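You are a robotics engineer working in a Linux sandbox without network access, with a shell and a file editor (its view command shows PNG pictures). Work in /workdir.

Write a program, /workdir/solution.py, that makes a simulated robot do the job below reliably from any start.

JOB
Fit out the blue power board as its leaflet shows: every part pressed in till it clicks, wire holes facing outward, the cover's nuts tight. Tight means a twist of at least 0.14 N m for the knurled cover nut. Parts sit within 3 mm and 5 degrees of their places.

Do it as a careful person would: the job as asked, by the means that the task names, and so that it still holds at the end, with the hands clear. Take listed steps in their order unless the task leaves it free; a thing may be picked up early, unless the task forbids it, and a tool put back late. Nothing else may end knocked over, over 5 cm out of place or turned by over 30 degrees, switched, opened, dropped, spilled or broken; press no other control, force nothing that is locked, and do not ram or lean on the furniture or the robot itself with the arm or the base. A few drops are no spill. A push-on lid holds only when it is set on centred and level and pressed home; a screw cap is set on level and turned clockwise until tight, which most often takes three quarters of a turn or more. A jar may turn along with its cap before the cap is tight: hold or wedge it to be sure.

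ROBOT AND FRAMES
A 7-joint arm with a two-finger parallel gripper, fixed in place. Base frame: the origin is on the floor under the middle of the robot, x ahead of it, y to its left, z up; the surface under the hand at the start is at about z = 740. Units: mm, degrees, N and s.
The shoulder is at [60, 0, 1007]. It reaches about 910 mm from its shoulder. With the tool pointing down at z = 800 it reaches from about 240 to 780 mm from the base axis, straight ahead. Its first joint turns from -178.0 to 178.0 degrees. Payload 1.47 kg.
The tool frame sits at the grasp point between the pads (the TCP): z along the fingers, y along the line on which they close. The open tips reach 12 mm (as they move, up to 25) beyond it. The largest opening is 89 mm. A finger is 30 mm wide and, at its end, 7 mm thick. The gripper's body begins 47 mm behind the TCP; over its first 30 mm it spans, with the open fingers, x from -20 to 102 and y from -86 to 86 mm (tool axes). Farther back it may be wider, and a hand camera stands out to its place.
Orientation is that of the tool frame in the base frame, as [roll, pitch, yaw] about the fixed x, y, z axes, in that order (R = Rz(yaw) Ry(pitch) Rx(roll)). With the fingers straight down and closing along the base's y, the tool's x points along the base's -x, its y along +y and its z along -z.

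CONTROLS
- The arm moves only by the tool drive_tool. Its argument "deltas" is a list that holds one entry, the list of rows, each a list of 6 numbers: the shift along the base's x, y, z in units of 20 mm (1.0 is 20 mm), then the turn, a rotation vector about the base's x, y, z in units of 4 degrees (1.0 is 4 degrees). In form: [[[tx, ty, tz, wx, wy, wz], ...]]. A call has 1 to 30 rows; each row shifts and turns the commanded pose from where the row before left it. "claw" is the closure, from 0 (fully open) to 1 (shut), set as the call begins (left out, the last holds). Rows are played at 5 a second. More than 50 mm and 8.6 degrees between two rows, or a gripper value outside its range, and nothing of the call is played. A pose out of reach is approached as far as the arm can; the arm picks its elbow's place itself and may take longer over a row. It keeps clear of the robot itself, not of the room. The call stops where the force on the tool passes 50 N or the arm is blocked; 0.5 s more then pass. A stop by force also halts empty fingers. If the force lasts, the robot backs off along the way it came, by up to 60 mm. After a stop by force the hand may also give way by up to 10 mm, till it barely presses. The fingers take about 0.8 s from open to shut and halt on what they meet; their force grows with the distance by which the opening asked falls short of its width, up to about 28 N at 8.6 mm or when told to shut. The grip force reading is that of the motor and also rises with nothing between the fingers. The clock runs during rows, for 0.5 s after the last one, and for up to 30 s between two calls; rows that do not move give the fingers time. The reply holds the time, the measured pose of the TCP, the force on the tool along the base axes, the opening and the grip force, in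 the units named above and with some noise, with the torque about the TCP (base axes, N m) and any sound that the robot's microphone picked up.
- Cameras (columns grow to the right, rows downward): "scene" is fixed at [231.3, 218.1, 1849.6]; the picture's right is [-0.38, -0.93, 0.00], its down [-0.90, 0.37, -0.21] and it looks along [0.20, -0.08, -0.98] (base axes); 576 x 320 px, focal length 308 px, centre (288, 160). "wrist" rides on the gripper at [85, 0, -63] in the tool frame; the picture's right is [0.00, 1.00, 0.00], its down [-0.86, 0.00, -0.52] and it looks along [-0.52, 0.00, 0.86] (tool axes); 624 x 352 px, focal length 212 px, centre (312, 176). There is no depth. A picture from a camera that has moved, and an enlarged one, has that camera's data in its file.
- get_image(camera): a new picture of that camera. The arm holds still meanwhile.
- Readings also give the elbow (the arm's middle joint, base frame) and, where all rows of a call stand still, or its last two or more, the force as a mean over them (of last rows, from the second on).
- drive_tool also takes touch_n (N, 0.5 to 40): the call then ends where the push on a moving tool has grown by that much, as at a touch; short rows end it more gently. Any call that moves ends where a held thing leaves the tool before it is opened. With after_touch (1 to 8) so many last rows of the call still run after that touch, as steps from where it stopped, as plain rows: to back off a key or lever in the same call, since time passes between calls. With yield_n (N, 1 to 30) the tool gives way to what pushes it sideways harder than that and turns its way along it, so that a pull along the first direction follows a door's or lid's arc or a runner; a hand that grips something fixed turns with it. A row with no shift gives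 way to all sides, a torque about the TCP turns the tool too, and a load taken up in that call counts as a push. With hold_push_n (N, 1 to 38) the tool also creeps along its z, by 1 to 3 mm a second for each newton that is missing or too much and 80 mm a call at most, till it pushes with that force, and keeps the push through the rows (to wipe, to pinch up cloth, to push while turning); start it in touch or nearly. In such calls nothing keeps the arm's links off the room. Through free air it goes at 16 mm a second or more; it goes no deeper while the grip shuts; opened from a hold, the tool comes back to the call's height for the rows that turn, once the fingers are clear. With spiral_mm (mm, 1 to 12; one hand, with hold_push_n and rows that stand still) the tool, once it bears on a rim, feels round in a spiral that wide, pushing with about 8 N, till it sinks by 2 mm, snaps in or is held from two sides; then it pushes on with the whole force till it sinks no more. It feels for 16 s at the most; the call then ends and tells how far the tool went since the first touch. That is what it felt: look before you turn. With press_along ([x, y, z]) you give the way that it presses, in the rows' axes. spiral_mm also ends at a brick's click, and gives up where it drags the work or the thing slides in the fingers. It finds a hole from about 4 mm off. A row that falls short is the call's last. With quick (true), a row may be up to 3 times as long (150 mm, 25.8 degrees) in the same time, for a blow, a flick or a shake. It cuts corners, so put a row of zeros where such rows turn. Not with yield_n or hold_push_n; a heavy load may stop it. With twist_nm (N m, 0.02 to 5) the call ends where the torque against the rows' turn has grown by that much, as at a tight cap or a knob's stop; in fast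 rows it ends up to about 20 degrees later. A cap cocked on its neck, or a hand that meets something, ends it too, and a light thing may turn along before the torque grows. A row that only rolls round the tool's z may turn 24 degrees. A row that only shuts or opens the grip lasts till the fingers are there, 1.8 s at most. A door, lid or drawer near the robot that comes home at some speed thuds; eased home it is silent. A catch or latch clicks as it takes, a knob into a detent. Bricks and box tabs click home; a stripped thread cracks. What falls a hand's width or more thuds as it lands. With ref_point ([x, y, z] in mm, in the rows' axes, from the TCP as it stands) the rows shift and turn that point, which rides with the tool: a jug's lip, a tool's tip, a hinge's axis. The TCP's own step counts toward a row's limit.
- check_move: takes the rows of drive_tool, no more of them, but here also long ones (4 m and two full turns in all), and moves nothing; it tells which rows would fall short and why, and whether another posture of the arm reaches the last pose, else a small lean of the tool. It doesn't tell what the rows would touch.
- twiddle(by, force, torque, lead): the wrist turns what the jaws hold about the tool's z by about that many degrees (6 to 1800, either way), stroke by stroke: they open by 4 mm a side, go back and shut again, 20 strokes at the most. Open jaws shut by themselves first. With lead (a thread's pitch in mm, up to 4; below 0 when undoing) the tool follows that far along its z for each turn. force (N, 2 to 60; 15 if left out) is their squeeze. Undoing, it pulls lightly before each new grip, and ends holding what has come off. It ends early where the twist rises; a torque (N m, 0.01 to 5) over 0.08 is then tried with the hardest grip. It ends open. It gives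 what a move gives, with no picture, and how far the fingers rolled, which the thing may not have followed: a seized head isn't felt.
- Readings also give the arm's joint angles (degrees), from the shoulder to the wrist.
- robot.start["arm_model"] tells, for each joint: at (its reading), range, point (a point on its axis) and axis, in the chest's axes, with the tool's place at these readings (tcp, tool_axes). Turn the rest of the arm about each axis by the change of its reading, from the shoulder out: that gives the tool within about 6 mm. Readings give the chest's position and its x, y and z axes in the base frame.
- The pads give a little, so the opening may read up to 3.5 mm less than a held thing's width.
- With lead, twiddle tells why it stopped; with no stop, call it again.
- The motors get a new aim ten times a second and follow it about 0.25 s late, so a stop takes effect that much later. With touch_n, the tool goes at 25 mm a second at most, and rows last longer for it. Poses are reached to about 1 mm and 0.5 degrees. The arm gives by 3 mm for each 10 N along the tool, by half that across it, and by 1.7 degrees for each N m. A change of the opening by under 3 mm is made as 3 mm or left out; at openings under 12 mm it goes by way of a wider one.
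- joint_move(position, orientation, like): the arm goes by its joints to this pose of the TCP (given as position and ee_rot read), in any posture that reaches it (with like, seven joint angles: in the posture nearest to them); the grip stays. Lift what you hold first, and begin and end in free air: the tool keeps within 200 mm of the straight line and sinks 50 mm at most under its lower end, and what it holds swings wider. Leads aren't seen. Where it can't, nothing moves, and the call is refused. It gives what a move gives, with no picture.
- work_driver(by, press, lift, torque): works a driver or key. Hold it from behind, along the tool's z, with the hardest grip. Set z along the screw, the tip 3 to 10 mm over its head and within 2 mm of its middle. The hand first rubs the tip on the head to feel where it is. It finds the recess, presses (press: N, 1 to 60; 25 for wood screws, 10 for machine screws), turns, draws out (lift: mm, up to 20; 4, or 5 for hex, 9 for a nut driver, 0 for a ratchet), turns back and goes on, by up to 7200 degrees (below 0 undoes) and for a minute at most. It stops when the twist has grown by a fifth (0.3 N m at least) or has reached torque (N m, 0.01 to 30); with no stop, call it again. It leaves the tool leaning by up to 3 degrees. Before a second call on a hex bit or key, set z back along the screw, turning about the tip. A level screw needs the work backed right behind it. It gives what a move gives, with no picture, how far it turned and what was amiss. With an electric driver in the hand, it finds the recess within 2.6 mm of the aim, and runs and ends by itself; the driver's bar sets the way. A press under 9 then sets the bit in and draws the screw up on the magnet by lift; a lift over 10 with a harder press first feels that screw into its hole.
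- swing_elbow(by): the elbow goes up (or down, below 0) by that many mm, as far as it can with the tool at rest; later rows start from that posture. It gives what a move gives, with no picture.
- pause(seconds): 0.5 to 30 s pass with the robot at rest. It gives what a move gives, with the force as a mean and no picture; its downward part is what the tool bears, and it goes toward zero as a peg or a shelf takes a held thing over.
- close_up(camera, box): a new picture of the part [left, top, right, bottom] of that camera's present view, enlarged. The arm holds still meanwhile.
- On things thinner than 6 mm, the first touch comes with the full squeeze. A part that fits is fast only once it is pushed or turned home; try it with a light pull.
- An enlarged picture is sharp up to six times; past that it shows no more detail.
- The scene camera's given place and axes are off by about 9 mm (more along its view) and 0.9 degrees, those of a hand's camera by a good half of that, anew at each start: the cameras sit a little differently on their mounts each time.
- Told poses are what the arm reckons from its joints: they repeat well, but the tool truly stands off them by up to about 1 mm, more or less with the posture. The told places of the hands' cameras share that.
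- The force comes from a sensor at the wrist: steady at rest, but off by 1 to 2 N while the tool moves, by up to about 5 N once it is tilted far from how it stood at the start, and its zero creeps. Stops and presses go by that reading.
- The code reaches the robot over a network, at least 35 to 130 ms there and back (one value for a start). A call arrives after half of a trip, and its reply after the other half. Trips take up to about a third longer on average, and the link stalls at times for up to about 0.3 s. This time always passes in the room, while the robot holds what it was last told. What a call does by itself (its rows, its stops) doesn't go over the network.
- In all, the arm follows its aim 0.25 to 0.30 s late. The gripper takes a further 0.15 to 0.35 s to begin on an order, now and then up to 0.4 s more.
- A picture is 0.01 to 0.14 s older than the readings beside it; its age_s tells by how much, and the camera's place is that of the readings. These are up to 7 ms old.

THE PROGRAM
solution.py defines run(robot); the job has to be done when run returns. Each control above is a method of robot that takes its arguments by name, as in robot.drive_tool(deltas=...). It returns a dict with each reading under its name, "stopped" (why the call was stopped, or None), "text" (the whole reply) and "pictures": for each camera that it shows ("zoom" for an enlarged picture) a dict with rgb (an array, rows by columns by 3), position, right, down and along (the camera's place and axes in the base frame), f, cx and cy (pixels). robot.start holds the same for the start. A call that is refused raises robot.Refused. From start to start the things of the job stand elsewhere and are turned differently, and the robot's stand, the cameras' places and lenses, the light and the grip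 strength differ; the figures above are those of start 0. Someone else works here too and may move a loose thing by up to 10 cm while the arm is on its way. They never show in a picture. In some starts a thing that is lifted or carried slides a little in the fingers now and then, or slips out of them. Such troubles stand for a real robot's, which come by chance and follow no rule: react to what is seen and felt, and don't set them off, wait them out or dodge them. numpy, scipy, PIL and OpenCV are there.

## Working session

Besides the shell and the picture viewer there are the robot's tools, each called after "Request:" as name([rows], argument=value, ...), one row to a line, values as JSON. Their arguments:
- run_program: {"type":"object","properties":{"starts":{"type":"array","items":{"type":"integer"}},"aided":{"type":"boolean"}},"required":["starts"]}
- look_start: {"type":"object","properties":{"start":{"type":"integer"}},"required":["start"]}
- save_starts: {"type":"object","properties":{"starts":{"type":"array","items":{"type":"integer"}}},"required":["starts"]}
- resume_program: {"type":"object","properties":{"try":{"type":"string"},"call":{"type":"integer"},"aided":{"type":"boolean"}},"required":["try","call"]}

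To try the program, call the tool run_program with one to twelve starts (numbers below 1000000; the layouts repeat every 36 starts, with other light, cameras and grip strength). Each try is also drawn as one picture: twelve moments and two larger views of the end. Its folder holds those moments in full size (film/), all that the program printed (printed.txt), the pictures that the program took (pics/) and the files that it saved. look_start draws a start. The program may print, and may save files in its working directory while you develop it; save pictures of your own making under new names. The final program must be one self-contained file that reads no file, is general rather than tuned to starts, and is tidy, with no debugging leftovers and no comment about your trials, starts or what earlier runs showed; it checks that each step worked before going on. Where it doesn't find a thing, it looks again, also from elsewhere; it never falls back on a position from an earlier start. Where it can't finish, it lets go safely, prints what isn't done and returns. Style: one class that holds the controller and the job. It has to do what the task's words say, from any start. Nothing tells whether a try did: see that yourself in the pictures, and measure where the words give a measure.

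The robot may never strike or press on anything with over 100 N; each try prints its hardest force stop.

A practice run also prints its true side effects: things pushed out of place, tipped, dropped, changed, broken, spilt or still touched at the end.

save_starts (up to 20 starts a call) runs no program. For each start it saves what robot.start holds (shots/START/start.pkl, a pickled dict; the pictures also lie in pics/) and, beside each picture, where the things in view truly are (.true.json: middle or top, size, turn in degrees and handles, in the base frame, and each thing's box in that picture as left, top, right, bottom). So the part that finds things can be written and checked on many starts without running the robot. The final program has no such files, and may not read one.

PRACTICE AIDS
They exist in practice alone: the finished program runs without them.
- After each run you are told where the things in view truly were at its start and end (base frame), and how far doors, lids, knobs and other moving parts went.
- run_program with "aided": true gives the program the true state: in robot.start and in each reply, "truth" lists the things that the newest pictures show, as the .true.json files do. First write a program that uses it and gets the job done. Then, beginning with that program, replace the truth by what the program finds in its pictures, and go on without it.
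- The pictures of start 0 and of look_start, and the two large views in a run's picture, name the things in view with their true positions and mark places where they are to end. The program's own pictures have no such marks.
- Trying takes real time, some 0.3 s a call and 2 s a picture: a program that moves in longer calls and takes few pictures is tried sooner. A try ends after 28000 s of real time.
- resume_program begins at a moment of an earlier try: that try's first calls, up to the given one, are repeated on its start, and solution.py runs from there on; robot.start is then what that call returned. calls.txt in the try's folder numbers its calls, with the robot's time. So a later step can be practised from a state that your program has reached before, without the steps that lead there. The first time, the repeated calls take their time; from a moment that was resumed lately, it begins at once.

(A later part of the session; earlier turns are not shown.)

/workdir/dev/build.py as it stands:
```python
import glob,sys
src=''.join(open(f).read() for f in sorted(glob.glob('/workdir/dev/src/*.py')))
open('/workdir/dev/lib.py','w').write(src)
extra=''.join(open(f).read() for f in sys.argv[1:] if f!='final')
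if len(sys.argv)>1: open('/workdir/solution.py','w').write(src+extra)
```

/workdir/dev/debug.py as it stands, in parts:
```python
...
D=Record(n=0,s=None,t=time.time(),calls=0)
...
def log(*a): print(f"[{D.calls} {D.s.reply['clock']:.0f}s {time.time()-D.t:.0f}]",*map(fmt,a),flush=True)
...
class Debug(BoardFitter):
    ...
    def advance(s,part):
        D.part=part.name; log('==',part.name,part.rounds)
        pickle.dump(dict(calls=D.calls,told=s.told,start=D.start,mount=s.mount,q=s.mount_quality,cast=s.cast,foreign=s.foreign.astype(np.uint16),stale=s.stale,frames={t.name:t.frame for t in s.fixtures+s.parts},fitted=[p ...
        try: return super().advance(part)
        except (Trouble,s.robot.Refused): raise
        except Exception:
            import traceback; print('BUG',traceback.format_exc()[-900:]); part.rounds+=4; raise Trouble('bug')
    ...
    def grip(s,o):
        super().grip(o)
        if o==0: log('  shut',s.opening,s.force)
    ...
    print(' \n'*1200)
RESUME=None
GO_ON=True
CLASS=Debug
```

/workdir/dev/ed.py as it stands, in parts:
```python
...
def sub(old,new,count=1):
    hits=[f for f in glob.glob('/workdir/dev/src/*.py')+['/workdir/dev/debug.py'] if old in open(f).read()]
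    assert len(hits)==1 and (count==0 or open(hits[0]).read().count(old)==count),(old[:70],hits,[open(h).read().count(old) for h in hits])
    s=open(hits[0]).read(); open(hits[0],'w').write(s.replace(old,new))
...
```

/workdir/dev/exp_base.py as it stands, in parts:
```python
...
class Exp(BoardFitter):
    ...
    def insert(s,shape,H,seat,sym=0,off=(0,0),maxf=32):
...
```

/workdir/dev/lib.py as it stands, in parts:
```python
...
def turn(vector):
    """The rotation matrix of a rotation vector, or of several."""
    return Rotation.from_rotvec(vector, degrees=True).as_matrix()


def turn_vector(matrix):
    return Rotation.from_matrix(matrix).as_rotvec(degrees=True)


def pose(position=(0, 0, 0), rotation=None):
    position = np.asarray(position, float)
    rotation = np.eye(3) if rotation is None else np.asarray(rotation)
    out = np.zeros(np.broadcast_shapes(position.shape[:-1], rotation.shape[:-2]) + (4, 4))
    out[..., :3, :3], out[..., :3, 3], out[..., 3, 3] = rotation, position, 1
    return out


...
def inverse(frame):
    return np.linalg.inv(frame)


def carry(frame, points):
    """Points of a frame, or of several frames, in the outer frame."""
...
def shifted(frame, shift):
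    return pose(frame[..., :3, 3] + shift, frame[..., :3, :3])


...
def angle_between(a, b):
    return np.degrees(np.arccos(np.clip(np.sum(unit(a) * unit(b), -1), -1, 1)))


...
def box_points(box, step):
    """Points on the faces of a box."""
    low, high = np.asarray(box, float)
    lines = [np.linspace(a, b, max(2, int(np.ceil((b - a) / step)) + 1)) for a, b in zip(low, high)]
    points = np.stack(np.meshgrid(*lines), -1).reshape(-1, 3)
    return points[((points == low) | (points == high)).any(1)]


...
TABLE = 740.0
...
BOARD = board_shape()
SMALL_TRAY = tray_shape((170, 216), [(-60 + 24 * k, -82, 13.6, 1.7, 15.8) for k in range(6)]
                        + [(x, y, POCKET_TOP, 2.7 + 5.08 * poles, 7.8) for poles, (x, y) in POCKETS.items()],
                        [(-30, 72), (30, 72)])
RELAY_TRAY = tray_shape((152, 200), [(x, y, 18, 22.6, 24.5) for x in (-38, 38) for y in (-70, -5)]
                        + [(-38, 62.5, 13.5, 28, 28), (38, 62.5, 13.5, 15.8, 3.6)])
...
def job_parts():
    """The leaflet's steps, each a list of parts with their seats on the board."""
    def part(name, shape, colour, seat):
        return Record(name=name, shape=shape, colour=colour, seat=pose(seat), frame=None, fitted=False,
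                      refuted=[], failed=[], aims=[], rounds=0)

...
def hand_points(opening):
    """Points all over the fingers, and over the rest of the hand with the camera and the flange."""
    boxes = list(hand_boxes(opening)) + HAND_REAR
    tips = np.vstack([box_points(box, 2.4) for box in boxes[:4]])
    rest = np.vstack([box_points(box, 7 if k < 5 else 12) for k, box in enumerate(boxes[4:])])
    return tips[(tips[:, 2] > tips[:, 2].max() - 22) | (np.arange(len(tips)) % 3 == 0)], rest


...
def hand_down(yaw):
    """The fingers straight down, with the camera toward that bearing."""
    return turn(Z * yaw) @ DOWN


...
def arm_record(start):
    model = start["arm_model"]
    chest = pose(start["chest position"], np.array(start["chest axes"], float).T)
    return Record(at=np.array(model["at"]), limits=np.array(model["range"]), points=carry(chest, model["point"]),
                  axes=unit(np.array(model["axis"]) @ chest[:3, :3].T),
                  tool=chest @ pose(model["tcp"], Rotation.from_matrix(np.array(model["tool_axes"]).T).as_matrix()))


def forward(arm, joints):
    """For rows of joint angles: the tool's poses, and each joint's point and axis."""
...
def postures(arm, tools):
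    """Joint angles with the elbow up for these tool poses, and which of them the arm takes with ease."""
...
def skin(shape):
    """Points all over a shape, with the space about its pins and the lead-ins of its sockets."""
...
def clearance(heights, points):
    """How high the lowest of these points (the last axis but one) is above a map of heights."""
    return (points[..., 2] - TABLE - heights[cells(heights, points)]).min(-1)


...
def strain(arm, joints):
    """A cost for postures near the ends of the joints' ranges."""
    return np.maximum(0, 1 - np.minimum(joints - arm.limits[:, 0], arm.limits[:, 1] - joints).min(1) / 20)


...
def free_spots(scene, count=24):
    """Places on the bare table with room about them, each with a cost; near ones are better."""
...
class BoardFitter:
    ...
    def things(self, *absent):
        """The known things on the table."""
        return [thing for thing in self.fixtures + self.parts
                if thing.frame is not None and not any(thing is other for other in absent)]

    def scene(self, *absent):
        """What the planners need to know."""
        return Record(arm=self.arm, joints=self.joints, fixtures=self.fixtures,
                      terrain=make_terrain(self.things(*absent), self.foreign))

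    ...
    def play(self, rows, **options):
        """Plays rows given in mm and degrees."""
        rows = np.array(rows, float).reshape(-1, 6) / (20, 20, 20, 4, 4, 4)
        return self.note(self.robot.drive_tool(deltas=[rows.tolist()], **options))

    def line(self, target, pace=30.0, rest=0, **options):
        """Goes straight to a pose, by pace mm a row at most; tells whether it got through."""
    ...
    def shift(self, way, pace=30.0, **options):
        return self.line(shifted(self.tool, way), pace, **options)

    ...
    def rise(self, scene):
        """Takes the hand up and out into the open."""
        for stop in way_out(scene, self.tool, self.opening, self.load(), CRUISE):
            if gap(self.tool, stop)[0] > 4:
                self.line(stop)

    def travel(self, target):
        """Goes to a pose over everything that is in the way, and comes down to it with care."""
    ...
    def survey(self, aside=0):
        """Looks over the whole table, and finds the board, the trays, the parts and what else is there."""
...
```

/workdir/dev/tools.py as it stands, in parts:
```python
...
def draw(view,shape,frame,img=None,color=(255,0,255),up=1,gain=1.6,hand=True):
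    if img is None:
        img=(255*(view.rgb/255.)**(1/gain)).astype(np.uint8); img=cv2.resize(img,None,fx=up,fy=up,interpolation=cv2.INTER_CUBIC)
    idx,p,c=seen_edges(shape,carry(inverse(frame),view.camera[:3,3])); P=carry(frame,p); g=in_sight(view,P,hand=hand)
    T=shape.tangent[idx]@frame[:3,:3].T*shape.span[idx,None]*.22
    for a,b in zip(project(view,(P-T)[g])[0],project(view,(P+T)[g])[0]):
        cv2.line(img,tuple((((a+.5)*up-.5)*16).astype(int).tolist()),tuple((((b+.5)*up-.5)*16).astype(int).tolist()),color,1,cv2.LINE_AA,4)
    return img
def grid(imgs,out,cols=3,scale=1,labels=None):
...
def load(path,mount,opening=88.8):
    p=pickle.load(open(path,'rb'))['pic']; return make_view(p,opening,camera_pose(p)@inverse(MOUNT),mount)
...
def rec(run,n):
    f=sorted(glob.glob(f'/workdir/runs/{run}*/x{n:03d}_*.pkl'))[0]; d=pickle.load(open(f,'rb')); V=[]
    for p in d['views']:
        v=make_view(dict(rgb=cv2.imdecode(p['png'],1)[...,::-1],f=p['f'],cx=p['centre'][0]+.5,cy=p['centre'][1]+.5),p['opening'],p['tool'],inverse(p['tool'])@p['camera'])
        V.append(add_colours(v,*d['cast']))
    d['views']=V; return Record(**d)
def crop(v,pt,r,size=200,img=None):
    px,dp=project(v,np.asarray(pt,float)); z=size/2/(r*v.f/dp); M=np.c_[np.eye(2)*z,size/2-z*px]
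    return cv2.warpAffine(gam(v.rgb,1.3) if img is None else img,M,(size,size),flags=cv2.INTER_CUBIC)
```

```bash
cd /workdir; export OMP_NUM_THREADS=1 OPENBLAS_NUM_THREADS=1; cd dev; python3 build.py; cd ..; python3 - <<'P'
import sys; sys.path.insert(0,'dev')
from tools import *
ims=[]
for n in (58,59,60,78,79,80):
    f=glob.glob(f'runs/020_start27/x{n:03d}_*.jpg')[0]; i=cv2.imread(f)[...,::-1]; ims.append(i[:, 112:512])
grid(ims,'/tmp/a.png',3)
P
awk '/== brown fuse 3/,/== blue fuse 1/' runs/020_start3/printed.txt | cut -c1-170 | sed 's/shade.*//' | grep -v "touch\|held\|last" | head -40
```

```text
[470 672s 732] == brown fuse 3
[479 683s 742] x042 insp brown fuse [549.8 -306.3 756.4] up [0.68 0.07 0.73] low 8.85 sc 43.16 0.35 0.78 lead 4.75 
[479 683s 746] grasp brown fuse [F 3.3 tilt 6 w 5 23.2 jaws [1 -0 -0]]
[491 704s 762]   shut 6.1 [-1 0.8 2.3]
[499 712s 775] x046 board [0.2 -0 -0.1] [0 0 0.1] 0.71
[516 733s 808]   push 5.8:3 5.8:8 5.8:12 5.7:17 5.4:20 5.0:23 4.7:26 4.3:30 4.3:31 no snap 5.1 [1.3 -0.5 3.7]
[516 733s 808]   let go [367.4 87.8 762] tilt 9.64
[519 736s 812] x047 seated NONE
brown fuse: it doesn't stand in its socket
[520 737s 813] == brown fuse 4
[527 746s 821] x048 insp brown fuse [370 80.7 760.3] up [1 0 0.05] low 17.9 sc 111.85 0.75 0.87 lead 47.04 
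[527 746s 823] grasp brown fuse [S 12.6 tilt 55 w 19 29 jaws [0 -1 0]]
[540 767s 839]   shut 19.1 [0.5 0.6 0.3]
[554 786s 863]   let go [594.7 -298 758.2] tilt 42.6
[556 789s 866] == brown fuse 5
[565 801s 876] x052 insp brown fuse [597.2 -297.7 755.7] up [0.48 -0.02 0.87] low 7.21 sc 52.75 0.41 0.85 lead 11.35 
[565 801s 879] grasp brown fuse [F 3.1 tilt 1 w 5 20.5 jaws [1 0 -0]]
[577 820s 891]   shut 0 [0.6 0.6 2.5]
brown fuse: the jaws didn't get it
[580 824s 893] == brown fuse 6
[587 834s 900] x054 insp brown fuse [596.3 -297.2 755] up [0.5 -0.03 0.87] low 6.45 sc 48.84 0.55 0.8 lead 14.79 
[587 834s 903] grasp brown fuse [F 3.1 tilt 2 w 5 20.8 jaws [-1 -0 -0]]
[597 852s 914]   shut 0 [1.5 0.5 2.8]
brown fuse: the jaws didn't get it
[600 856s 917] == red fuse 1
[609 865s 925] x056 insp red fuse [561.8 -334.6 749] up [1 -0.01 0.05] low 6.45 sc 106.17 0.61 0.86 lead 61.41 
[609 865s 927] grasp red fuse [L 12.9 tilt 35 w 19 29.1 jaws [0 1 0]]
[622 886s 940]   shut 19.1 [0.3 0.6 0.3]
[631 898s 957]   let go [309.1 -355.9 741.3] tilt 33.1
[633 901s 959] == red fuse 2
[646 917s 971] x060 insp red fuse [311.6 -355.1 741.5] up [1 0.01 0.04] low -1.08 sc 120.38 0.66 0.84 lead 73.34 
[646 917s 973] grasp red fuse [S 8.8 tilt 60 w 19 29 jaws [0 -1 0]]
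[661 942s 990]   shut 19.1 [0.2 0.5 0.7]
[674 959s 1013]   let go [593.6 -214.4 757] tilt 31.8
[676 962s 1015] == red fuse 3
[685 974s 1025] x064 insp red fuse [596.5 -214.6 756.5] up [0.52 0 0.85] low 8.26 sc 64.83 0.53 0.85 lead 12.34 
[685 974s 1028] grasp red fuse [F 3 tilt 0 w 5 20.7 jaws [1 -0 -0]]
[697 994s 1040]   shut 0 [1.3 -0 2.4]
red fuse: the jaws didn't get it
[700 998s 1044] == red fuse 4
```

View /tmp/a.png

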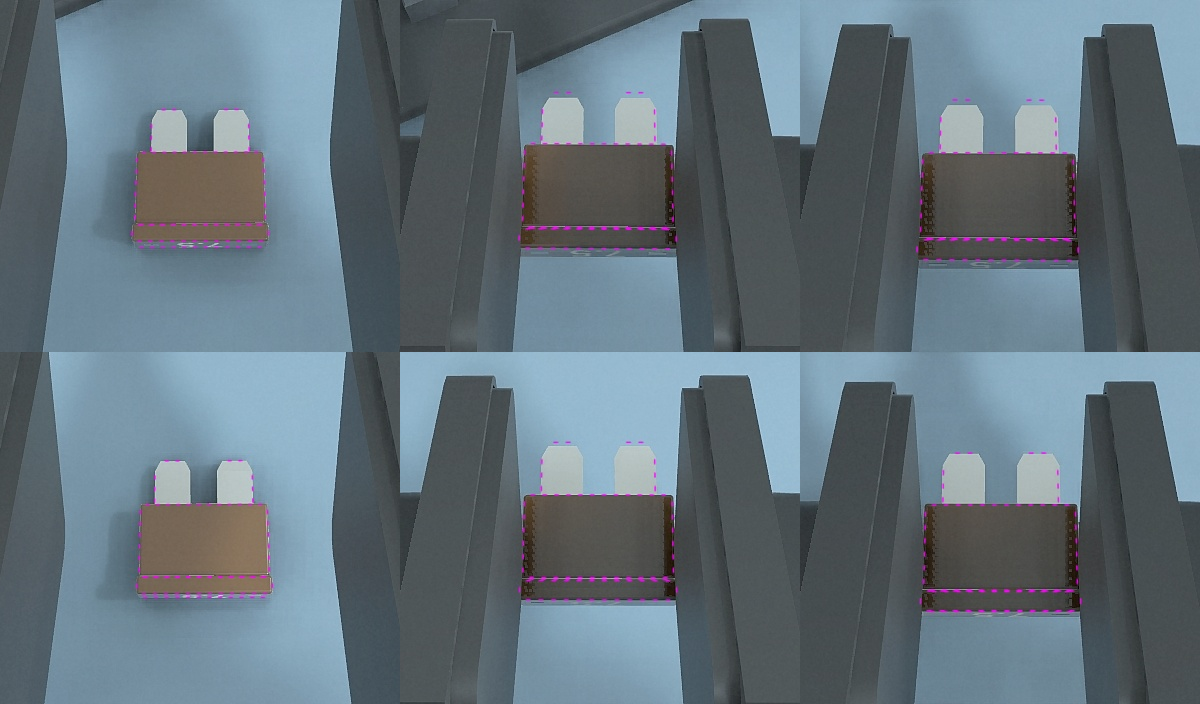

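```bash
cd /workdir; for k in 3 14 27; do awk '/\] == /{n=$5" "$6} /grasp/{g=$0; sub(/.*\[[FSLK] /,"",g)} /push/{s=$0; sub(/.*push/,"",s); print n, "|", substr(g,1,22), "|", substr(s,1,135)}' runs/020_start$k/printed.txt; done | grep -v "nut\|cover" | grep "SNAP\|pole" | awk 'NR%2==1 || /pole/' | cut -c1-170; grep -h push runs/017_start0/printed.txt | cut -c1-150 | sed 's/.*push//' | head -12
```

```text
purple fuse | 2.1 tilt 5 w 5 17.1 ja |  8.7:3 7.3:4 6.7:7 6.6:12 6.0:14 6.0:19 3.9:19 SNAP 0.8 [3 0.3 -0.7]
yellow fuse | 3 tilt 0 w 5 21 jaws [ |  7.8:3 6.4:6 5.5:9 5.5:13 4.4:15 4.0:18 1.2:17 1.2:20 1.1:25 SNAP 0.1 [2.4 -2.3 3]
red fuse | 2.4 tilt 4 w 19 29 jaw |  7.8:2 6.6:5 6.3:8 5.9:12 5.9:15 3.8:16 SNAP 0.5 [2 0.4 1]
grey relay | 0.6 tilt 1 w 28 38.3 j |  9.7:-0 8.3:2 7.2:5 6.1:5 5.3:10 4.9:12 4.4:15 1.8:13 SNAP 0.5 [2.1 2.6 -0.3]
teal relay | 0.6 tilt 0 w 28 38.1 j |  8.7:2 7.2:5 6.0:7 5.7:9 5.0:12 4.2:15 4.0:18 SNAP 0.7 [3.2 -0.9 0.3]
6 pole | 1.2 tilt 34 w 34.3 44. |  6.8:2 6.7:8 6.8:13 6.3:17 5.7:19 5.4:21 4.8:23 4.2:27 3.7:29 3.2:32 no snap 3.3 [1.5 0.7 2.3]
6 pole | 1.2 tilt 34 w 34.3 44. |  -1.5:-1 -3.4:-1 no snap -3.6 [1.1 -1 1.5]
2 pole | 1.1 tilt 0 w 14 24.3 j |  8.0:2 8.0:8 7.8:13 no snap 7.8 [1.4 -1.2 -0.2]
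2 pole | 1.1 tilt 0 w 14 24.3 j |  8.1:1 8.1:7 8.1:13 8.0:18 no snap 8.1 [1.5 -0.8 0.6]
2 pole | 1.1 tilt 0 w 14 24.3 j |  6.3:2 6.1:7 1.6:1 1.5:5 1.4:10 SNAP 0.3 [1.7 -1.1 -0.4]
3 pole | 1 tilt 0 w 15 25.1 jaw |  9.0:3 9.0:9 9.1:14 no snap 9.1 [2 -1.1 1.3]
3 pole | 1 tilt 0 w 15 25.1 jaw |  9.2:3 9.2:9 9.1:13 no snap 9.2 [1.9 -1.2 0.7]
3 pole | 1 tilt 0 w 15 25.1 jaw |  7.6:3 7.6:9 7.7:13 no snap 7.7 [1.9 -1.1 0.9]
3 pole | 1 tilt 0 w 15 25.1 jaw |  7.8:3 7.6:9 7.4:14 no snap 7.5 [2.1 -1.2 1.5]
3 pole | 1 tilt 0 w 15 25.1 jaw |  8.0:3 8.0:9 7.6:13 no snap 7.7 [2 -1.1 1.1]
3 pole | 1 tilt 0 w 15 25.1 jaw |  7.4:3 7.7:8 7.5:14 no snap 7.5 [2.3 -1.1 0.8]
3 pole | 1 tilt 0 w 15 25.1 jaw |  1.3:3 1.1:10 1.0:12 SNAP 0 [0.7 0.9 2.2]
purple fuse | 2.4 tilt 1 w 5 17.2 ja |  5.5:2 5.0:6 4.6:7 2.8:8 SNAP 1.3 [0.3 -0.8 1.3]
brown fuse | 2.9 tilt 0 w 5 20.6 ja |  7.4:2 6.1:5 6.1:8 5.6:10 5.2:12 3.5:13 3.1:15 SNAP -0.4 [-0.4 -0.5 3.6]
red fuse | 2.1 tilt 1 w 5 17.9 ja |  6.6:2 5.6:6 5.1:9 4.3:10 3.6:12 3.1:15 SNAP 0 [1.5 -0.6 0.9]
grey relay | 0.6 tilt 1 w 28 38.1 j |  9.0:0 8.2:2 7.4:4 6.5:7 6.1:9 5.6:10 4.5:14 4.2:16 4.0:18 SNAP 0.5 [3.3 0.1 1.7]
teal relay | 0.6 tilt 1 w 28 38.1 j |  9.0:1 7.6:4 6.3:5 5.5:8 4.9:11 4.4:13 3.9:16 SNAP 0.5 [1.5 -0.8 0.3]
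2 pole | 1.1 tilt 0 w 14 24.2 j |  8.2:2 8.2:7 8.2:10 8.2:15 no snap 8.2 [1.3 0.1 1.3]
2 pole | 1.1 tilt 0 w 14 24.2 j |  8.0:2 8.0:7 8.0:10 8.0:14 no snap 8.1 [1.8 -0.1 2.8]
2 pole | 1.1 tilt 0 w 14 24.2 j |  1.6:2 1.5:7 1.4:10 1.3:14 SNAP 0.6 [3 1.9 0.3]
red fuse | 1.1 tilt 1 w 5 15.2 ja |  7.0:2 5.9:5 5.4:8 5.3:9 4.8:13 3.8:13 3.3:16 SNAP 0.1 [2 0.8 2.5]
blue fuse | 7.1 tilt 20 w 19 29.2  |  8.8:2 7.7:3 7.1:6 6.4:8 6.0:11 5.9:13 4.6:14 SNAP 1.3 [1.9 0.8 2.7]
grey relay | 0.6 tilt 0 w 28 38.1 j |  10.1:2 7.5:2 6.9:4 5.8:5 5.6:6 5.0:9 4.3:11 3.8:14 SNAP 0.8 [1.7 0.3 1.4]
teal relay | 0.6 tilt 1 w 28 38.1 j |  8.2:2 7.3:3 5.7:5 5.1:8 4.6:9 4.3:11 3.7:14 SNAP 0.8 [2.8 -2.2 1.4]
module 1 | 0.6 tilt 0 w 40 50.1 j |  7.3:2 6.1:4 5.3:6 5.0:8 4.5:9 3.9:12 3.5:14 SNAP 0.4 [3.2 -3.1 -1]
5 pole | 1.3 tilt 48 w 29.2 39. |  7.6:4 7.6:9 7.4:12 7.3:14 no snap 7.4 [-0.6 -1.3 1]
5 pole | 1.3 tilt 48 w 29.2 39. |  8.2:4 8.1:8 8.2:11 8.1:15 no snap 8.2 [1.4 -1.2 4.1]
5 pole | 1.3 tilt 48 w 29.2 39. |  1.9:4 1.8:8 1.7:12 1.7:14 1.6:17 SNAP 0.5 [3.2 -2.6 3.3]
 8.9:2 7.8:4 7.3:6 6.7:8 6.6:10 6.1:13 4.7:12 4.4:14 SNAP 1.3 [ 0.6 -0.4  1.3]
 8.7:3 8.2:5 8.2:7 7.8:11 7.8:14 7.7:16 no snap 7.7 [ 0.7 -0.6  3.4]
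 8.2:2 7.3:4 7.1:6 6.9:7 6.7:11 6.6:13 4.9:14 4.5:15 no snap 4.5 [ 0.3 -0.2  2.9]
 8.1:2 8.1:6 8.1:9 8.0:12 8.0:13 7.8:16 no snap 8.1 [ 0.5 -0.1  3.2]
 8.0:2 7.2:3 7.1:7 7.0:10 7.0:12 6.9:15 no snap 6.9 [0.7 1.4 2.8]
 7.4:3 7.4:7 7.4:9 7.4:12 7.4:13 7.3:16 no snap 7.6 [-0.2  0.   3.2]
 7.0:2 6.9:5 6.9:9 6.9:10 6.7:13 6.2:13 6.1:16 no snap 6.2 [0.1 0.  1.5]
 7.2:1 5.8:2 4.2:4 2.3:4 0.5:4 -0.7:4 0.1:5 0.3:11 0.3:13 0.3:16 0.2:19 0.1:21 -0.0:23 -0.1:24 -0.3:27 -0.4:28 -0.5:29 -2.0:31 no
 7.0:2 6.3:4 5.9:6 5.8:7 5.3:10 5.3:13 3.5:14 3.1:16 SNAP 0.3 [ 3.1  1.3 -0.3]
 7.8:2 6.7:3 6.2:5 6.1:8 5.8:9 5.4:12 5.4:15 no snap 5.9 [1.3 1.2 1.8]
 7.2:1 6.1:3 5.9:6 5.7:7 5.4:11 5.3:13 5.0:17 no snap 5.1 [0.7 0.1 2.5]
 6.9:2 6.8:6 6.8:8 5.9:9 5.7:10 3.7:11 3.2:14 SNAP 0.1 [1.8 0.6 0.5]
```

```bash
cd /workdir; export OMP_NUM_THREADS=1 OPENBLAS_NUM_THREADS=1; python3 - <<'P'
import sys; sys.path.insert(0,'dev')
from tools import *
ims=[];L=[]
for run,n in (('14',402),('14',403),('14',440),('14',441),('28',583),('28',584),('14',2),('14',3),('27',2),('27',3),('28',42),('28',43),('14',67),('14',68),('27',53),('27',54)):
    d=rec('020_start'+run,n); f=d.got if hasattr(d,'got') and d.got is not None else d.prior; sh=[p for st in job_parts() for p in st if p.name==d.name][0].shape
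    for v in d.views[:2 if len(d.views)>1 else 1]:
        ims.append(crop(v,carry(f,sh.middle),sh.radius+12,200,draw(v,sh,f,gain=1.5))); L.append(f'{run} {n}')
grid(ims,'/tmp/a.png',6,labels=L)
P
```

```text
(no output)
```

View /tmp/a.png

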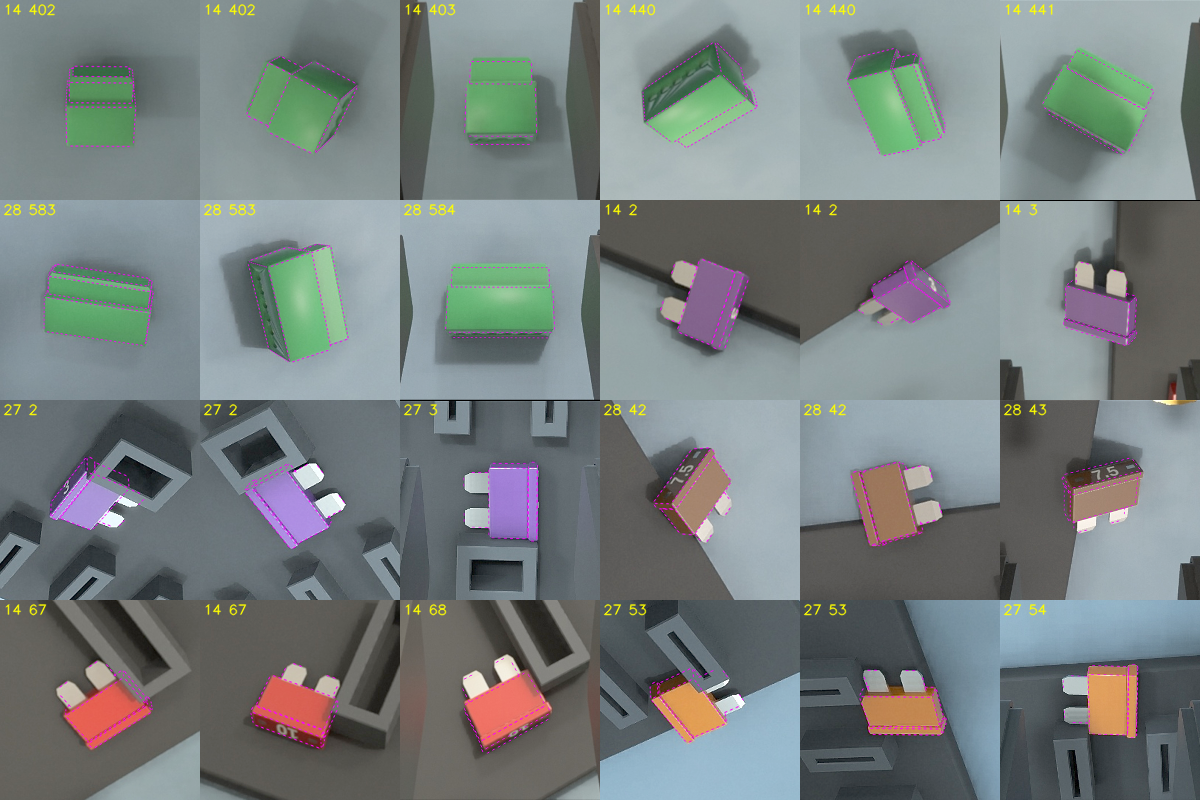

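```bash
cd /workdir; cat dev/src/f_arm* | sed -n 19,62p; export OMP_NUM_THREADS=1 OPENBLAS_NUM_THREADS=1; cat > /tmp/b.py <<'P'
import sys,re; sys.path.insert(0,'/workdir/dev')
from tools import *
for run in ('3','14','27','28'):
    lines=open(f'/workdir/runs/020_start{run}/printed.txt').read().split('\n')
    ck=pickle.load(open(sorted(glob.glob(f'/workdir/runs/020_start{run}/s*.pkl'))[2],'rb')); st=pickle.load(open(f'/workdir/shots/{run}/start.pkl','rb')) if os.path.exists(f'/workdir/shots/{run}/start.pkl') else None
    arm=arm_record({**st,**ck['start']})
    for i,l in enumerate(lines):
        m=re.search(r'x(\d+) last',l)
        if m and 'touch' in lines[i+1]:
            t=re.search(r'touch (\w+) \[(.*?)\]',lines[i+1]); dz=float(t.group(2).split()[2])
            d=pickle.load(open(glob.glob(f'/workdir/runs/020_start{run}/x{int(m.group(1)):03d}_*.pkl')[0],'rb')); T=d['views'][0]['tool']; tilt=angle_between(T[:3,2],-Z)
            if tilt>58 and (t.group(1)=='True' or 'terminal' in d['name']):
                T=shifted(T,-40*Z); j,g=postures(arm,T[None]); pts=forward(arm,j)[1][0]
                print(run,m.group(1),d['name'][:6],t.group(1),dz,'tilt',round(tilt),'tcp',T[:3,3].round(),'z',T[:3,2].round(1),'cam',T[2,0].round(1),'j',j[0,4:].round(),'j5',pts[5].round(),'j6',pts[6].round())
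P
python3 /tmp/b.py | awk '/True/ || NR%5==0'
```

```text
def arm_record(start):
    model = start["arm_model"]
    chest = pose(start["chest position"], np.array(start["chest axes"], float).T)
    return Record(at=np.array(model["at"]), limits=np.array(model["range"]), points=carry(chest, model["point"]),
                  axes=unit(np.array(model["axis"]) @ chest[:3, :3].T),
                  tool=chest @ pose(model["tcp"], Rotation.from_matrix(np.array(model["tool_axes"]).T).as_matrix()))


def forward(arm, joints):
    """For rows of joint angles: the tool's poses, and each joint's point and axis."""
    frame, points, axes = np.tile(np.eye(4), (len(joints), 1, 1)), [], []
    for k in range(7):
        points.append(carry(frame, arm.points[k]))
        axes.append(frame[:, :3, :3] @ arm.axes[k])
        rotation = turn((joints[:, k, None] - arm.at[k]) * arm.axes[k])
        frame = frame @ pose(arm.points[k] - rotation @ arm.points[k], rotation)
    return frame @ arm.tool, np.stack(points, 1), np.stack(axes, 1)


def postures(arm, tools):
    """Joint angles with the elbow up for these tool poses, and which of them the arm takes with ease."""
    wrist = tools[:, :3, 3] - 247 * tools[:, :3, 2]
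    bearing = bearing_of(wrist)
    local = np.swapaxes(turn(Z * bearing[:, None]), 1, 2) @ tools[:, :3, :3]
    joints = np.tile([0.0, 0, 0, 125, 0, 55, 0], (len(tools), 1))
    joints[:, 0] = bearing
    joints[:, 6] = -np.degrees(np.arctan2(local[:, 1, 0] + local[:, 0, 1], local[:, 0, 0] - local[:, 1, 1]))
    freedom = np.array([1, 1, 0.02, 1, 0.6, 1, 1])
    for step in range(30):
        frame, points, axes = forward(arm, joints)
        twist = np.radians(turn_vector(tools[:, :3, :3] @ np.swapaxes(frame[:, :3, :3], 1, 2)))
        error = np.c_[tools[:, :3, 3] - frame[:, :3, 3], 200 * twist]
        if step == 29 or length(error).max() < 0.2:
            break
        rows = np.concatenate([np.cross(axes, frame[:, None, :3, 3] - points), 200 * axes], 2) * freedom[:, None]
        square = np.swapaxes(rows, 1, 2) @ rows + np.eye(6) * 150
        change = np.degrees(rows @ np.linalg.solve(square, error[..., None]))[..., 0] * freedom
        joints += change * np.minimum(1, 25 / (np.abs(change).max(1, keepdims=True) + 1e-9))
        joints[:, 3] = np.maximum(joints[:, 3], 30)
    joints[:, 6] = wrapped(joints[:, 6])
    room = np.minimum(joints - arm.limits[:, 0], arm.limits[:, 1] - joints).min(1)
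    return joints, (length(error) < 1.5) & (room > 5) & (np.abs(joints[:, 4]) < 110)


3 003 purple True 0.5 tilt 60 tcp [521.   8. 768.] z [ 0.5  0.7 -0.5] cam 0.9 j [  94.   56. -158.] j5 [ 394. -119.  953.] j6 [445. -97. 843.]
3 061 red fu True 1.3 tilt 60 tcp [ 329. -355.  766.] z [-0.9 -0.  -0.5] cam 0.9 j [-31.  96. 156.] j5 [ 507. -323.  949.] j6 [ 458. -354.  841.]
3 254 6 pole False 0.5 tilt 60 tcp [ 359. -318.  766.] z [-0.8 -0.4 -0.5] cam 0.9 j [-45.  82. 154.] j5 [ 499. -200.  949.] j6 [ 472. -254.  841.]
3 292 4 pole True 0.2 tilt 60 tcp [ 318. -351.  766.] z [ 0.6  0.7 -0.5] cam 0.9 j [  46.   81. -154.] j5 [ 175. -466.  948.] j6 [ 233. -450.  841.]
3 296 4 pole False 0.4 tilt 60 tcp [ 308. -360.  768.] z [ 0.6  0.7 -0.5] cam 0.9 j [  44.   83. -154.] j5 [ 167. -475.  950.] j6 [ 225. -459.  843.]
3 316 4 pole False -0.2 tilt 60 tcp [ 308. -360.  768.] z [ 0.6  0.7 -0.5] cam 0.9 j [  44.   83. -154.] j5 [ 167. -476.  950.] j6 [ 225. -459.  843.]
3 340 3 pole False 0.3 tilt 65 tcp [ 353. -245.  768.] z [ 0.6  0.7 -0.4] cam 0.9 j [  54.   77. -160.] j5 [ 211. -379.  937.] j6 [ 268. -351.  831.]
3 385 5 pole False 0.4 tilt 60 tcp [ 348. -239.  767.] z [ 0.8  0.4 -0.5] cam 0.9 j [  73.   64. -162.] j5 [ 182. -309.  952.] j6 [ 236. -305.  841.]
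3 405 5 pole False -0.2 tilt 60 tcp [ 353. -248.  766.] z [ 0.6  0.7 -0.5] cam 0.9 j [  55.   72. -158.] j5 [ 215. -367.  949.] j6 [ 268. -347.  840.]
14 316 6 pole False 0.8 tilt 60 tcp [ 334. -332.  766.] z [ 0.6  0.7 -0.5] cam 0.9 j [  47.   79. -154.] j5 [ 193. -447.  950.] j6 [ 250. -431.  842.]
14 359 4 pole False -0.8 tilt 60 tcp [ 358. -220.  767.] z [ 0.3  0.8 -0.5] cam 0.9 j [  41.   79. -160.] j5 [ 273. -379.  952.] j6 [ 315. -342.  842.]
14 403 3 pole True 8.9 tilt 60 tcp [423. 222. 767.] z [-0.7  0.4 -0.5] cam 0.9 j [  35.   89. -156.] j5 [562. 106. 951.] j6 [535. 157. 842.]
14 405 3 pole True 9.2 tilt 60 tcp [421. 224. 768.] z [-0.8  0.4 -0.5] cam 0.9 j [  36.   89. -156.] j5 [561. 108. 951.] j6 [534. 159. 842.]
14 459 5 pole False -0.1 tilt 60 tcp [390. -98. 767.] z [-0.5 -0.7 -0.5] cam 0.9 j [-38.  80. 162.] j5 [479.  58. 953.] j6 [469.   5. 842.]
27 011 purple True -0.4 tilt 60 tcp [ 411. -115.  767.] z [-0.1 -0.9 -0.5] cam 0.9 j [-61.  68. 160.] j5 [416.  64. 953.] j6 [434.  12. 842.]
27 121 red fu True -0.1 tilt 60 tcp [ 391. -252.  767.] z [ 0.7  0.6 -0.5] cam 0.9 j [  67.   67. -157.] j5 [ 234. -343.  951.] j6 [ 291. -335.  842.]
27 142 yellow True -0.5 tilt 60 tcp [412. -57. 766.] z [ 0.5  0.7 -0.5] cam 0.9 j [  78.   62. -164.] j5 [ 294. -192.  952.] j6 [ 338. -164.  841.]
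27 165 orange True 0.6 tilt 60 tcp [ 305. -366.  767.] z [-0.7 -0.5 -0.5] cam 0.9 j [-59.  72. 153.] j5 [ 425. -228.  949.] j6 [ 407. -285.  842.]
27 304 6 pole False 0.5 tilt 60 tcp [ 712. -266.  773.] z [-0.1 -0.9 -0.5] cam 0.9 j [-66.  71. 123.] j5 [664. -68. 932.] j6 [ 722. -136.  847.]
27 365 4 pole False 0.6 tilt 60 tcp [ 385. -343.  767.] z [ 0.7  0.6 -0.5] cam 0.9 j [  59.   73. -150.] j5 [ 223. -431.  947.] j6 [ 286. -426.  842.]
27 403 4 pole False 0.3 tilt 60 tcp [ 324. -340.  766.] z [-0.6 -0.7 -0.5] cam 0.9 j [-66.  67. 156.] j5 [ 414. -182.  950.] j6 [ 407. -241.  841.]
27 437 3 pole True 0.7 tilt 60 tcp [348. 315. 768.] z [-0.3  0.8 -0.5] cam 0.9 j [  81.   61. -158.] j5 [386. 138. 952.] j6 [395. 194. 842.]
27 453 5 pole False -0.2 tilt 60 tcp [ 366. -105.  767.] z [ 0.6  0.7 -0.5] cam 0.9 j [  71.   64. -166.] j5 [ 238. -229.  954.] j6 [ 283. -205.  841.]
28 584 6 pole True 10.2 tilt 60 tcp [375. 152. 768.] z [-0.3 -0.8 -0.5] cam 0.9 j [-24.  91. 165.] j5 [418. 325. 954.] j6 [420. 274. 842.]
28 586 6 pole True 10.1 tilt 60 tcp [374. 149. 766.] z [-0.3 -0.8 -0.5] cam 0.9 j [-24.  90. 165.] j5 [418. 322. 953.] j6 [419. 271. 841.]
28 588 2 pole False 0.1 tilt 60 tcp [ 664. -231.  767.] z [ 0.1 -0.9 -0.5] cam 0.9 j [-80.  58. 135.] j5 [585. -54. 937.] j6 [ 645. -103.  842.]
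28 876 6 pole True 9.6 tilt 60 tcp [374. 150. 766.] z [-0.3 -0.8 -0.5] cam 0.9 j [-25.  89. 165.] j5 [410. 325. 953.] j6 [414. 274. 841.]
28 886 6 pole True 10.0 tilt 60 tcp [376. 152. 767.] z [-0.3 -0.8 -0.5] cam 0.9 j [-22.  92. 166.] j5 [430. 321. 955.] j6 [428. 271. 843.]
```

```bash
cd /workdir; export OMP_NUM_THREADS=1 OPENBLAS_NUM_THREADS=1; cat > /tmp/c.py <<'P'
import sys,re; sys.path.insert(0,'/workdir/dev')
from tools import *
P={p.name:p.shape for st in job_parts() for p in st}; P.update({'board':BOARD,'small tray':SMALL_TRAY,'relay tray':RELAY_TRAY})
for run,n in (('14',403),('14',411),('28',584)):
    d=rec('020_start'+run,n); T=shifted(d.views[0].tool,-32*Z)
    print(run,n,T[:3,3],T[:3,2])
    for k,f in d.things.items():
        pts=carry(inverse(T),carry(f,skin(P[k]))); ok=(np.abs(pts[:,1])<90)&(pts[:,2]<-30)&(pts[:,2]>-330)
        if ok.any():
            r=np.hypot(pts[ok,0],pts[ok,1]); i=np.argmin(r); print('   ',k,f[:3,3],'nearest in tool frame',pts[ok][i])
P
python3 /tmp/c.py; ls runs/020_start14/film
```

```text
14 403 [423.2 222.3 775.1] [-0.75  0.44 -0.5 ]
    board [465.56  93.39 740.  ] nearest in tool frame [-53.67 -32.27 -34.45]
    relay tray [564.16 325.01 740.  ] nearest in tool frame [-50.95  52.29 -30.05]
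    purple fuse [550.43 107.28 757.  ] nearest in tool frame [ -85.13  -29.46 -135.19]
    orange fuse [526.74 103.4  757.  ] nearest in tool frame [ -75.88  -44.77 -119.18]
    brown fuse [503.06  99.52 757.  ] nearest in tool frame [ -68.79  -56.5  -106.91]
    red fuse [479.37  95.65 757.  ] nearest in tool frame [-59.54 -71.81 -90.9 ]
    blue fuse [455.69  91.77 757.  ] nearest in tool frame [-50.29 -87.11 -74.89]
    cover [491.22  97.59 761.6 ] nearest in tool frame [ -66.48  -40.19 -117.54]
    left nut [577.07 111.64 776.6 ] nearest in tool frame [ -77.84  -12.25 -161.95]
    black relay [569.86  62.83 761.1 ] nearest in tool frame [ -89.15  -54.17 -175.53]
    grey relay [524.47  55.4  761.1 ] nearest in tool frame [ -77.62  -73.23 -155.59]
    2 pole terminal [502.21 148.02 756.2 ] nearest in tool frame [-52.19 -22.88 -80.18]
14 411 [368.7 -76.9 779.1] [-0.   -0.82 -0.57]
    board [465.56  93.39 740.  ] nearest in tool frame [-69.19   4.97 -63.7 ]
    blue fuse [455.69  91.77 757.  ] nearest in tool frame [ -98.98  -85.49 -124.75]
    yellow fuse [432.    87.89 757.  ] nearest in tool frame [ -96.73  -61.81 -121.54]
    cover [491.22  97.59 761.6 ] nearest in tool frame [ -83.35  -29.29 -115.11]
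    right nut [405.36  83.53 776.6 ] nearest in tool frame [ -78.56  -29.94 -129.92]
    teal relay [433.67  40.54 761.1 ] nearest in tool frame [-52.31 -53.24 -87.22]
    buzzer [357.43 309.43 744.4 ] nearest in tool frame [-232.08    9.14 -304.45]
    module [379.58  36.75 757.3 ] nearest in tool frame [-51.74   4.83 -74.78]
    3 pole terminal [401.07 235.48 747.69] nearest in tool frame [-189.58  -39.26 -230.26]
28 584 [375.4 152.  775.7] [-0.3  -0.81 -0.5 ]
    relay tray [573.57 122.22 740.  ] nearest in tool frame [-59.02 -80.09 -43.21]
    teal relay [412.41 242.81 752.84] nearest in tool frame [-49.97   1.29 -69.08]
00_0s.png
01_128s.png
02_319s.png
03_605s.png
04_1023s.png
05_1552s.png
06_2401s.png
07_3111s.png
08_3826s.png
09_4468s.png
10_5488s.png
11_6717s.png
```

```bash
cd /workdir; python3 - <<'P'
import cv2,glob,numpy as np
fs=sorted(glob.glob('runs/020_start14/film/*.png'))+sorted(glob.glob('runs/020_start27/film/*.png'))
ims=[cv2.imread(f) for f in fs]; print(ims[0].shape)
ims=[cv2.resize(i,(400,int(400*i.shape[0]/i.shape[1]))) for i in ims[1:12]+ims[13:18]]
cv2.imwrite('/tmp/a.png',np.vstack([np.hstack(ims[k:k+4]) for k in range(0,16,4)]))
P
```

```text
(400, 640, 3)
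```

View /tmp/a.png

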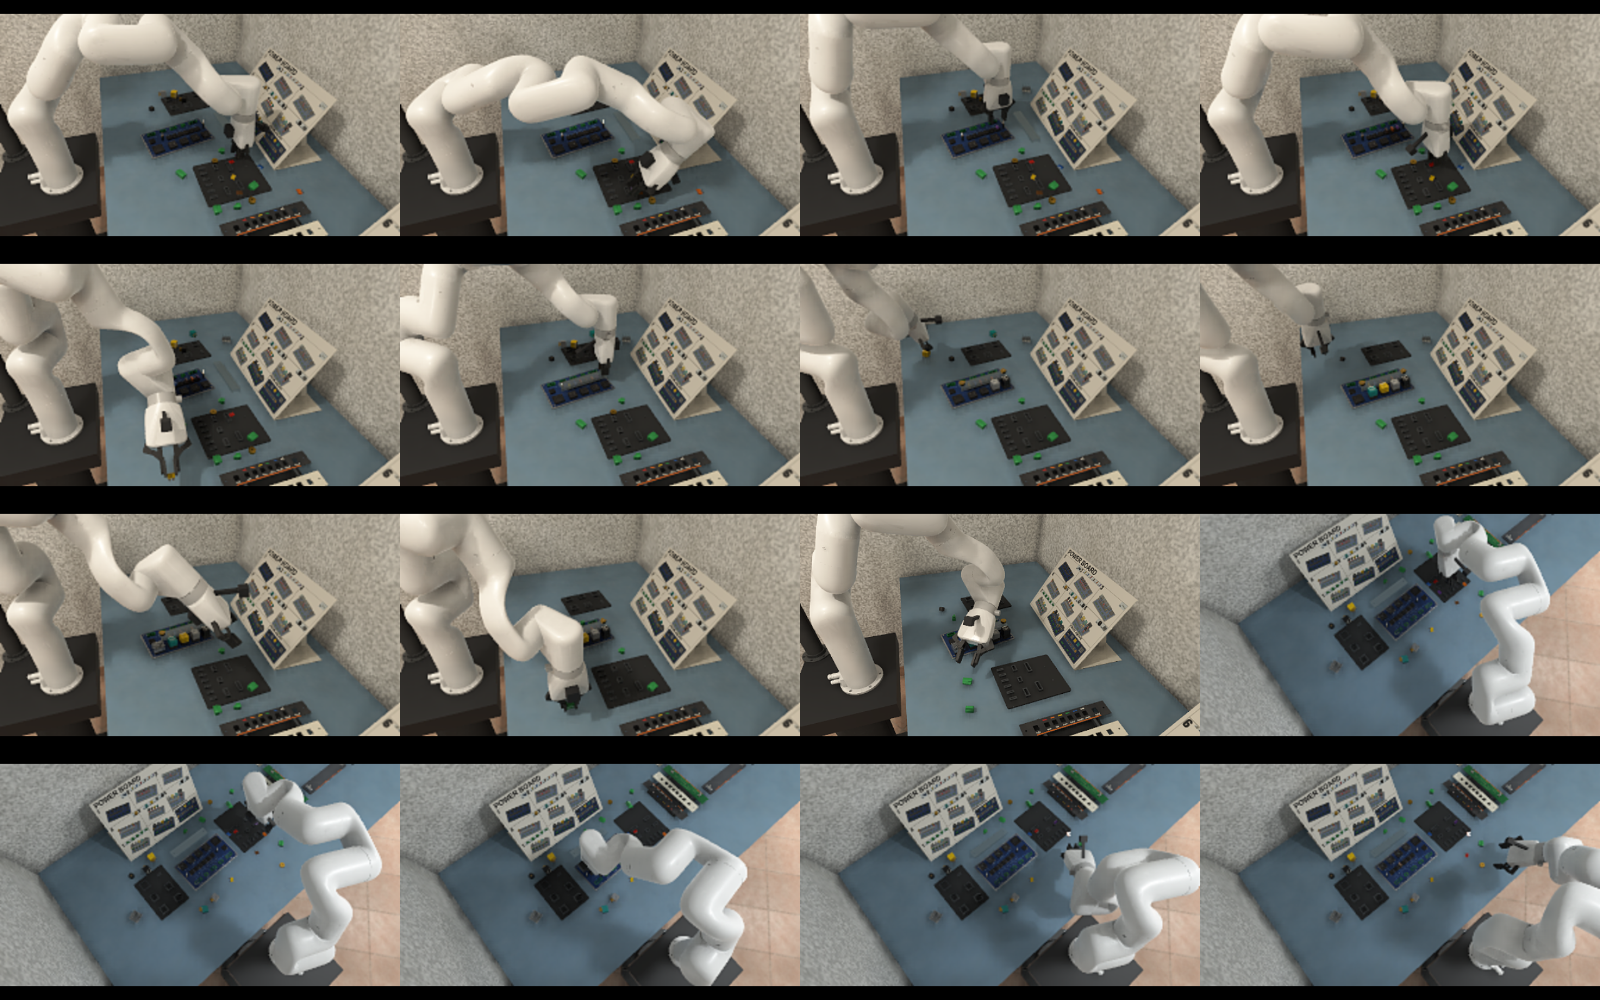

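```bash
cd /workdir/dev; cat ed.py build.py; python3 - <<'P'
import re
s=open('debug.py').read()
s=s.replace("""        D.part=part.name; log('==',part.name,part.rounds)
""","""        if time.time()-D.t>CAP or part.name in SKIP or ONLY and not any(o in part.name for o in ONLY): part.rounds=999; return False
        D.part=part.name; log('==',part.name,part.rounds)
""").replace("RESUME=None\n","RESUME=None\nCAP=3600\nONLY=()\nSKIP=()\n")
open('debug.py','w').write(s)
P
cat > exp3.py <<'P'
class Exp(Debug):
    def fit_out(s):
        s.survey(); sc=s.scene(); best=None
        foot=box_points([(-60,-75,-260),(-59,75,30)],10)
        for spot,c in free_spots(sc,40):
            for yaw in range(0,360,15):
                Ts=np.array([pose(spot+Z*35,hand_down(yaw)@turn(Y*t)) for t in (62,70,82)])
                if Ts[0,2,0]<0: Ts=np.array([pose(spot+Z*35,hand_down(yaw)@turn(-Y*t)) for t in (62,70,82)])
                P=carry(Ts,foot); P[...,2]=TABLE
                if clearance(sc.terrain.wide,P).min()<0 or P[:,foot[:,2]>-130,0].min()<295: continue
                j,g=postures(s.arm,Ts)
                if g.all() and (best is None or strain(s.arm,j).max()<best[0]): best=(strain(s.arm,j).max(),Ts,spot)
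        _,Ts,spot=best; log('spot',spot,Ts[0,:3,2],Ts[0,:3,0])
        s.grip(29); T0=Ts[0]; sg=np.sign(turn_vector(Ts[0,:3,:3].T@Ts[1,:3,:3])[1])
        s.travel(shifted(T0,Z*40))
        for tilt,roll in ((55,0),(62,0),(66,0),(69,0),(72,0),(75,0),(78,0),(82,0),(72,15),(72,-15),(72,30)):
            R=T0[:3,:3]@turn(Y*sg*(tilt-62))@turn(Z*roll)
            s.line(pose(spot+Z*70,R),10); s.line(pose(spot+Z*62,R),10)
            ok=s.line(pose(spot+Z*15,R),2,touch_n=3); s.play(np.zeros((3,6)))
            tips=carry(s.tool,hand_points(29)[0])[:,2].min()-TABLE
            log('tilt',angle_between(s.tool[:3,2],-Z),'roll',roll,ok,'tcp z',s.tool[2,3]-TABLE,'tips',tips,'F',s.force,'Ft',s.force@s.tool[:3,:3],'M',(np.array(s.reply['ft_torque'])@s.tool[:3,:3]).round(3).tolist(),s.joints)
            s.shift(Z*8,4); s.play(np.zeros((3,6))); log('   free F',s.force,'M',(np.array(s.reply['ft_torque'])@s.tool[:3,:3]).round(3).tolist())
            s.shift(Z*20,10)
        s.rise(s.scene())
CLASS=Exp
P
python3 build.py debug.py exp3.py
```

```text
import glob
def sub(old,new,count=1):
    hits=[f for f in glob.glob('/workdir/dev/src/*.py')+['/workdir/dev/debug.py'] if old in open(f).read()]
    assert len(hits)==1 and (count==0 or open(hits[0]).read().count(old)==count),(old[:70],hits,[open(h).read().count(old) for h in hits])
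    s=open(hits[0]).read(); open(hits[0],'w').write(s.replace(old,new))
def block(first,until,new):
    """replace from the text first up to (not including) the text until"""
    hits=[f for f in glob.glob('/workdir/dev/src/*.py')+['/workdir/dev/debug.py'] if first in open(f).read()]
    assert len(hits)==1,(first,hits); s=open(hits[0]).read(); assert s.count(first)==1,first
    a=s.index(first); b=len(s) if until is None else s.index(until,a+len(first)); open(hits[0],'w').write(s[:a]+new+s[b:])
import glob,sys
src=''.join(open(f).read() for f in sorted(glob.glob('/workdir/dev/src/*.py')))
open('/workdir/dev/lib.py','w').write(src)
extra=''.join(open(f).read() for f in sys.argv[1:] if f!='final')
if len(sys.argv)>1: open('/workdir/solution.py','w').write(src+extra)
```

Request:
run_program(starts=[0])

```text
start 0: the program crashed; ended at 97 s after 71 calls; force stops 0; side effects: none; picture: runs/021_start0/film.png
truly, at the start (base frame, mm): blue power board middle [545.0, 53.0, 765.0], turned -89.0 degrees; clear fuse cover middle [665.0, 76.0, 747.0], turned -89.0 degrees; black relay middle [540.0, 404.0, 754.0], turned -136.0 degrees; grey relay middle [345.0, 166.0, 754.0], turned -28.0 degrees; yellow relay middle [668.0, 371.0, 754.0], turned 118.0 degrees; teal relay middle [620.0, 232.0, 761.0], turned 169.0 degrees; purple blade fuse middle [356.0, -325.0, 742.0], turned 132.0 degrees; orange blade fuse middle [452.0, -309.0, 742.0], turned -26.0 degrees; brown blade fuse middle [744.0, -298.0, 742.0], turned -75.0 degrees; red blade fuse middle [595.0, -173.0, 756.0], turned -12.0 degrees; blue blade fuse middle [673.0, -306.0, 742.0], turned 130.0 degrees; yellow blade fuse middle [469.0, -217.0, 749.0], turned -178.0 degrees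; finned converter module middle [367.0, 362.0, 754.0], turned -167.0 degrees; round alarm buzzer middle [697.0, -76.0, 751.0], turned -34.0 degrees; six pole terminal middle [798.0, -312.0, 747.0], turned -86.0 degrees; two pole terminal middle [645.0, -138.0, 753.0], turned 113.0 degrees
truly, at the end (base frame, mm): blue power board middle [545.0, 53.0, 765.0], turned -89.0 degrees; clear fuse cover middle [665.0, 76.0, 747.0], turned -89.0 degrees; black relay middle [540.0, 404.0, 754.0], turned -136.0 degrees; grey relay middle [345.0, 166.0, 754.0], turned -28.0 degrees; yellow relay middle [668.0, 371.0, 754.0], turned 118.0 degrees; teal relay middle [620.0, 232.0, 761.0], turned 169.0 degrees; finned converter module middle [367.0, 362.0, 754.0], turned -167.0 degrees; round alarm buzzer middle [697.0, -76.0, 751.0], turned -34.0 degrees; six pole terminal middle [798.0, -312.0, 747.0], turned -86.0 degrees; four pole terminal middle [633.0, -215.0, 753.0], turned 108.0 degrees; three pole terminal middle [722.0, -164.0, 747.0], turned -77.0 degrees; knurled cover nut middle [421.0, -211.0, 746.0], turned 134.0 degrees; relay holder middle [573.0, 273.0, 749.0], turned -90.0 degrees; power board leaflet middle [851.0, 29.0, 873.0], turned -91.0 degrees
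[7 10s 11] mount [4.6 3.4 -12.6] [-0.5 -0.6 0.6] 0.97
[50 42s 86] x001 survey missing [] new []
Traceback (most recent call last):
  File "solution.py", line 2355, in run
    s.fit_out()
    ~~~~~~~~~^^
  File "solution.py", line 2375, in fit_out
    _,Ts,spot=best; log('spot',spot,Ts[0,:3,2],Ts[0,:3,0])
    ^^^^^^^^^
TypeError: cannot unpack non-iterable NoneType object
```

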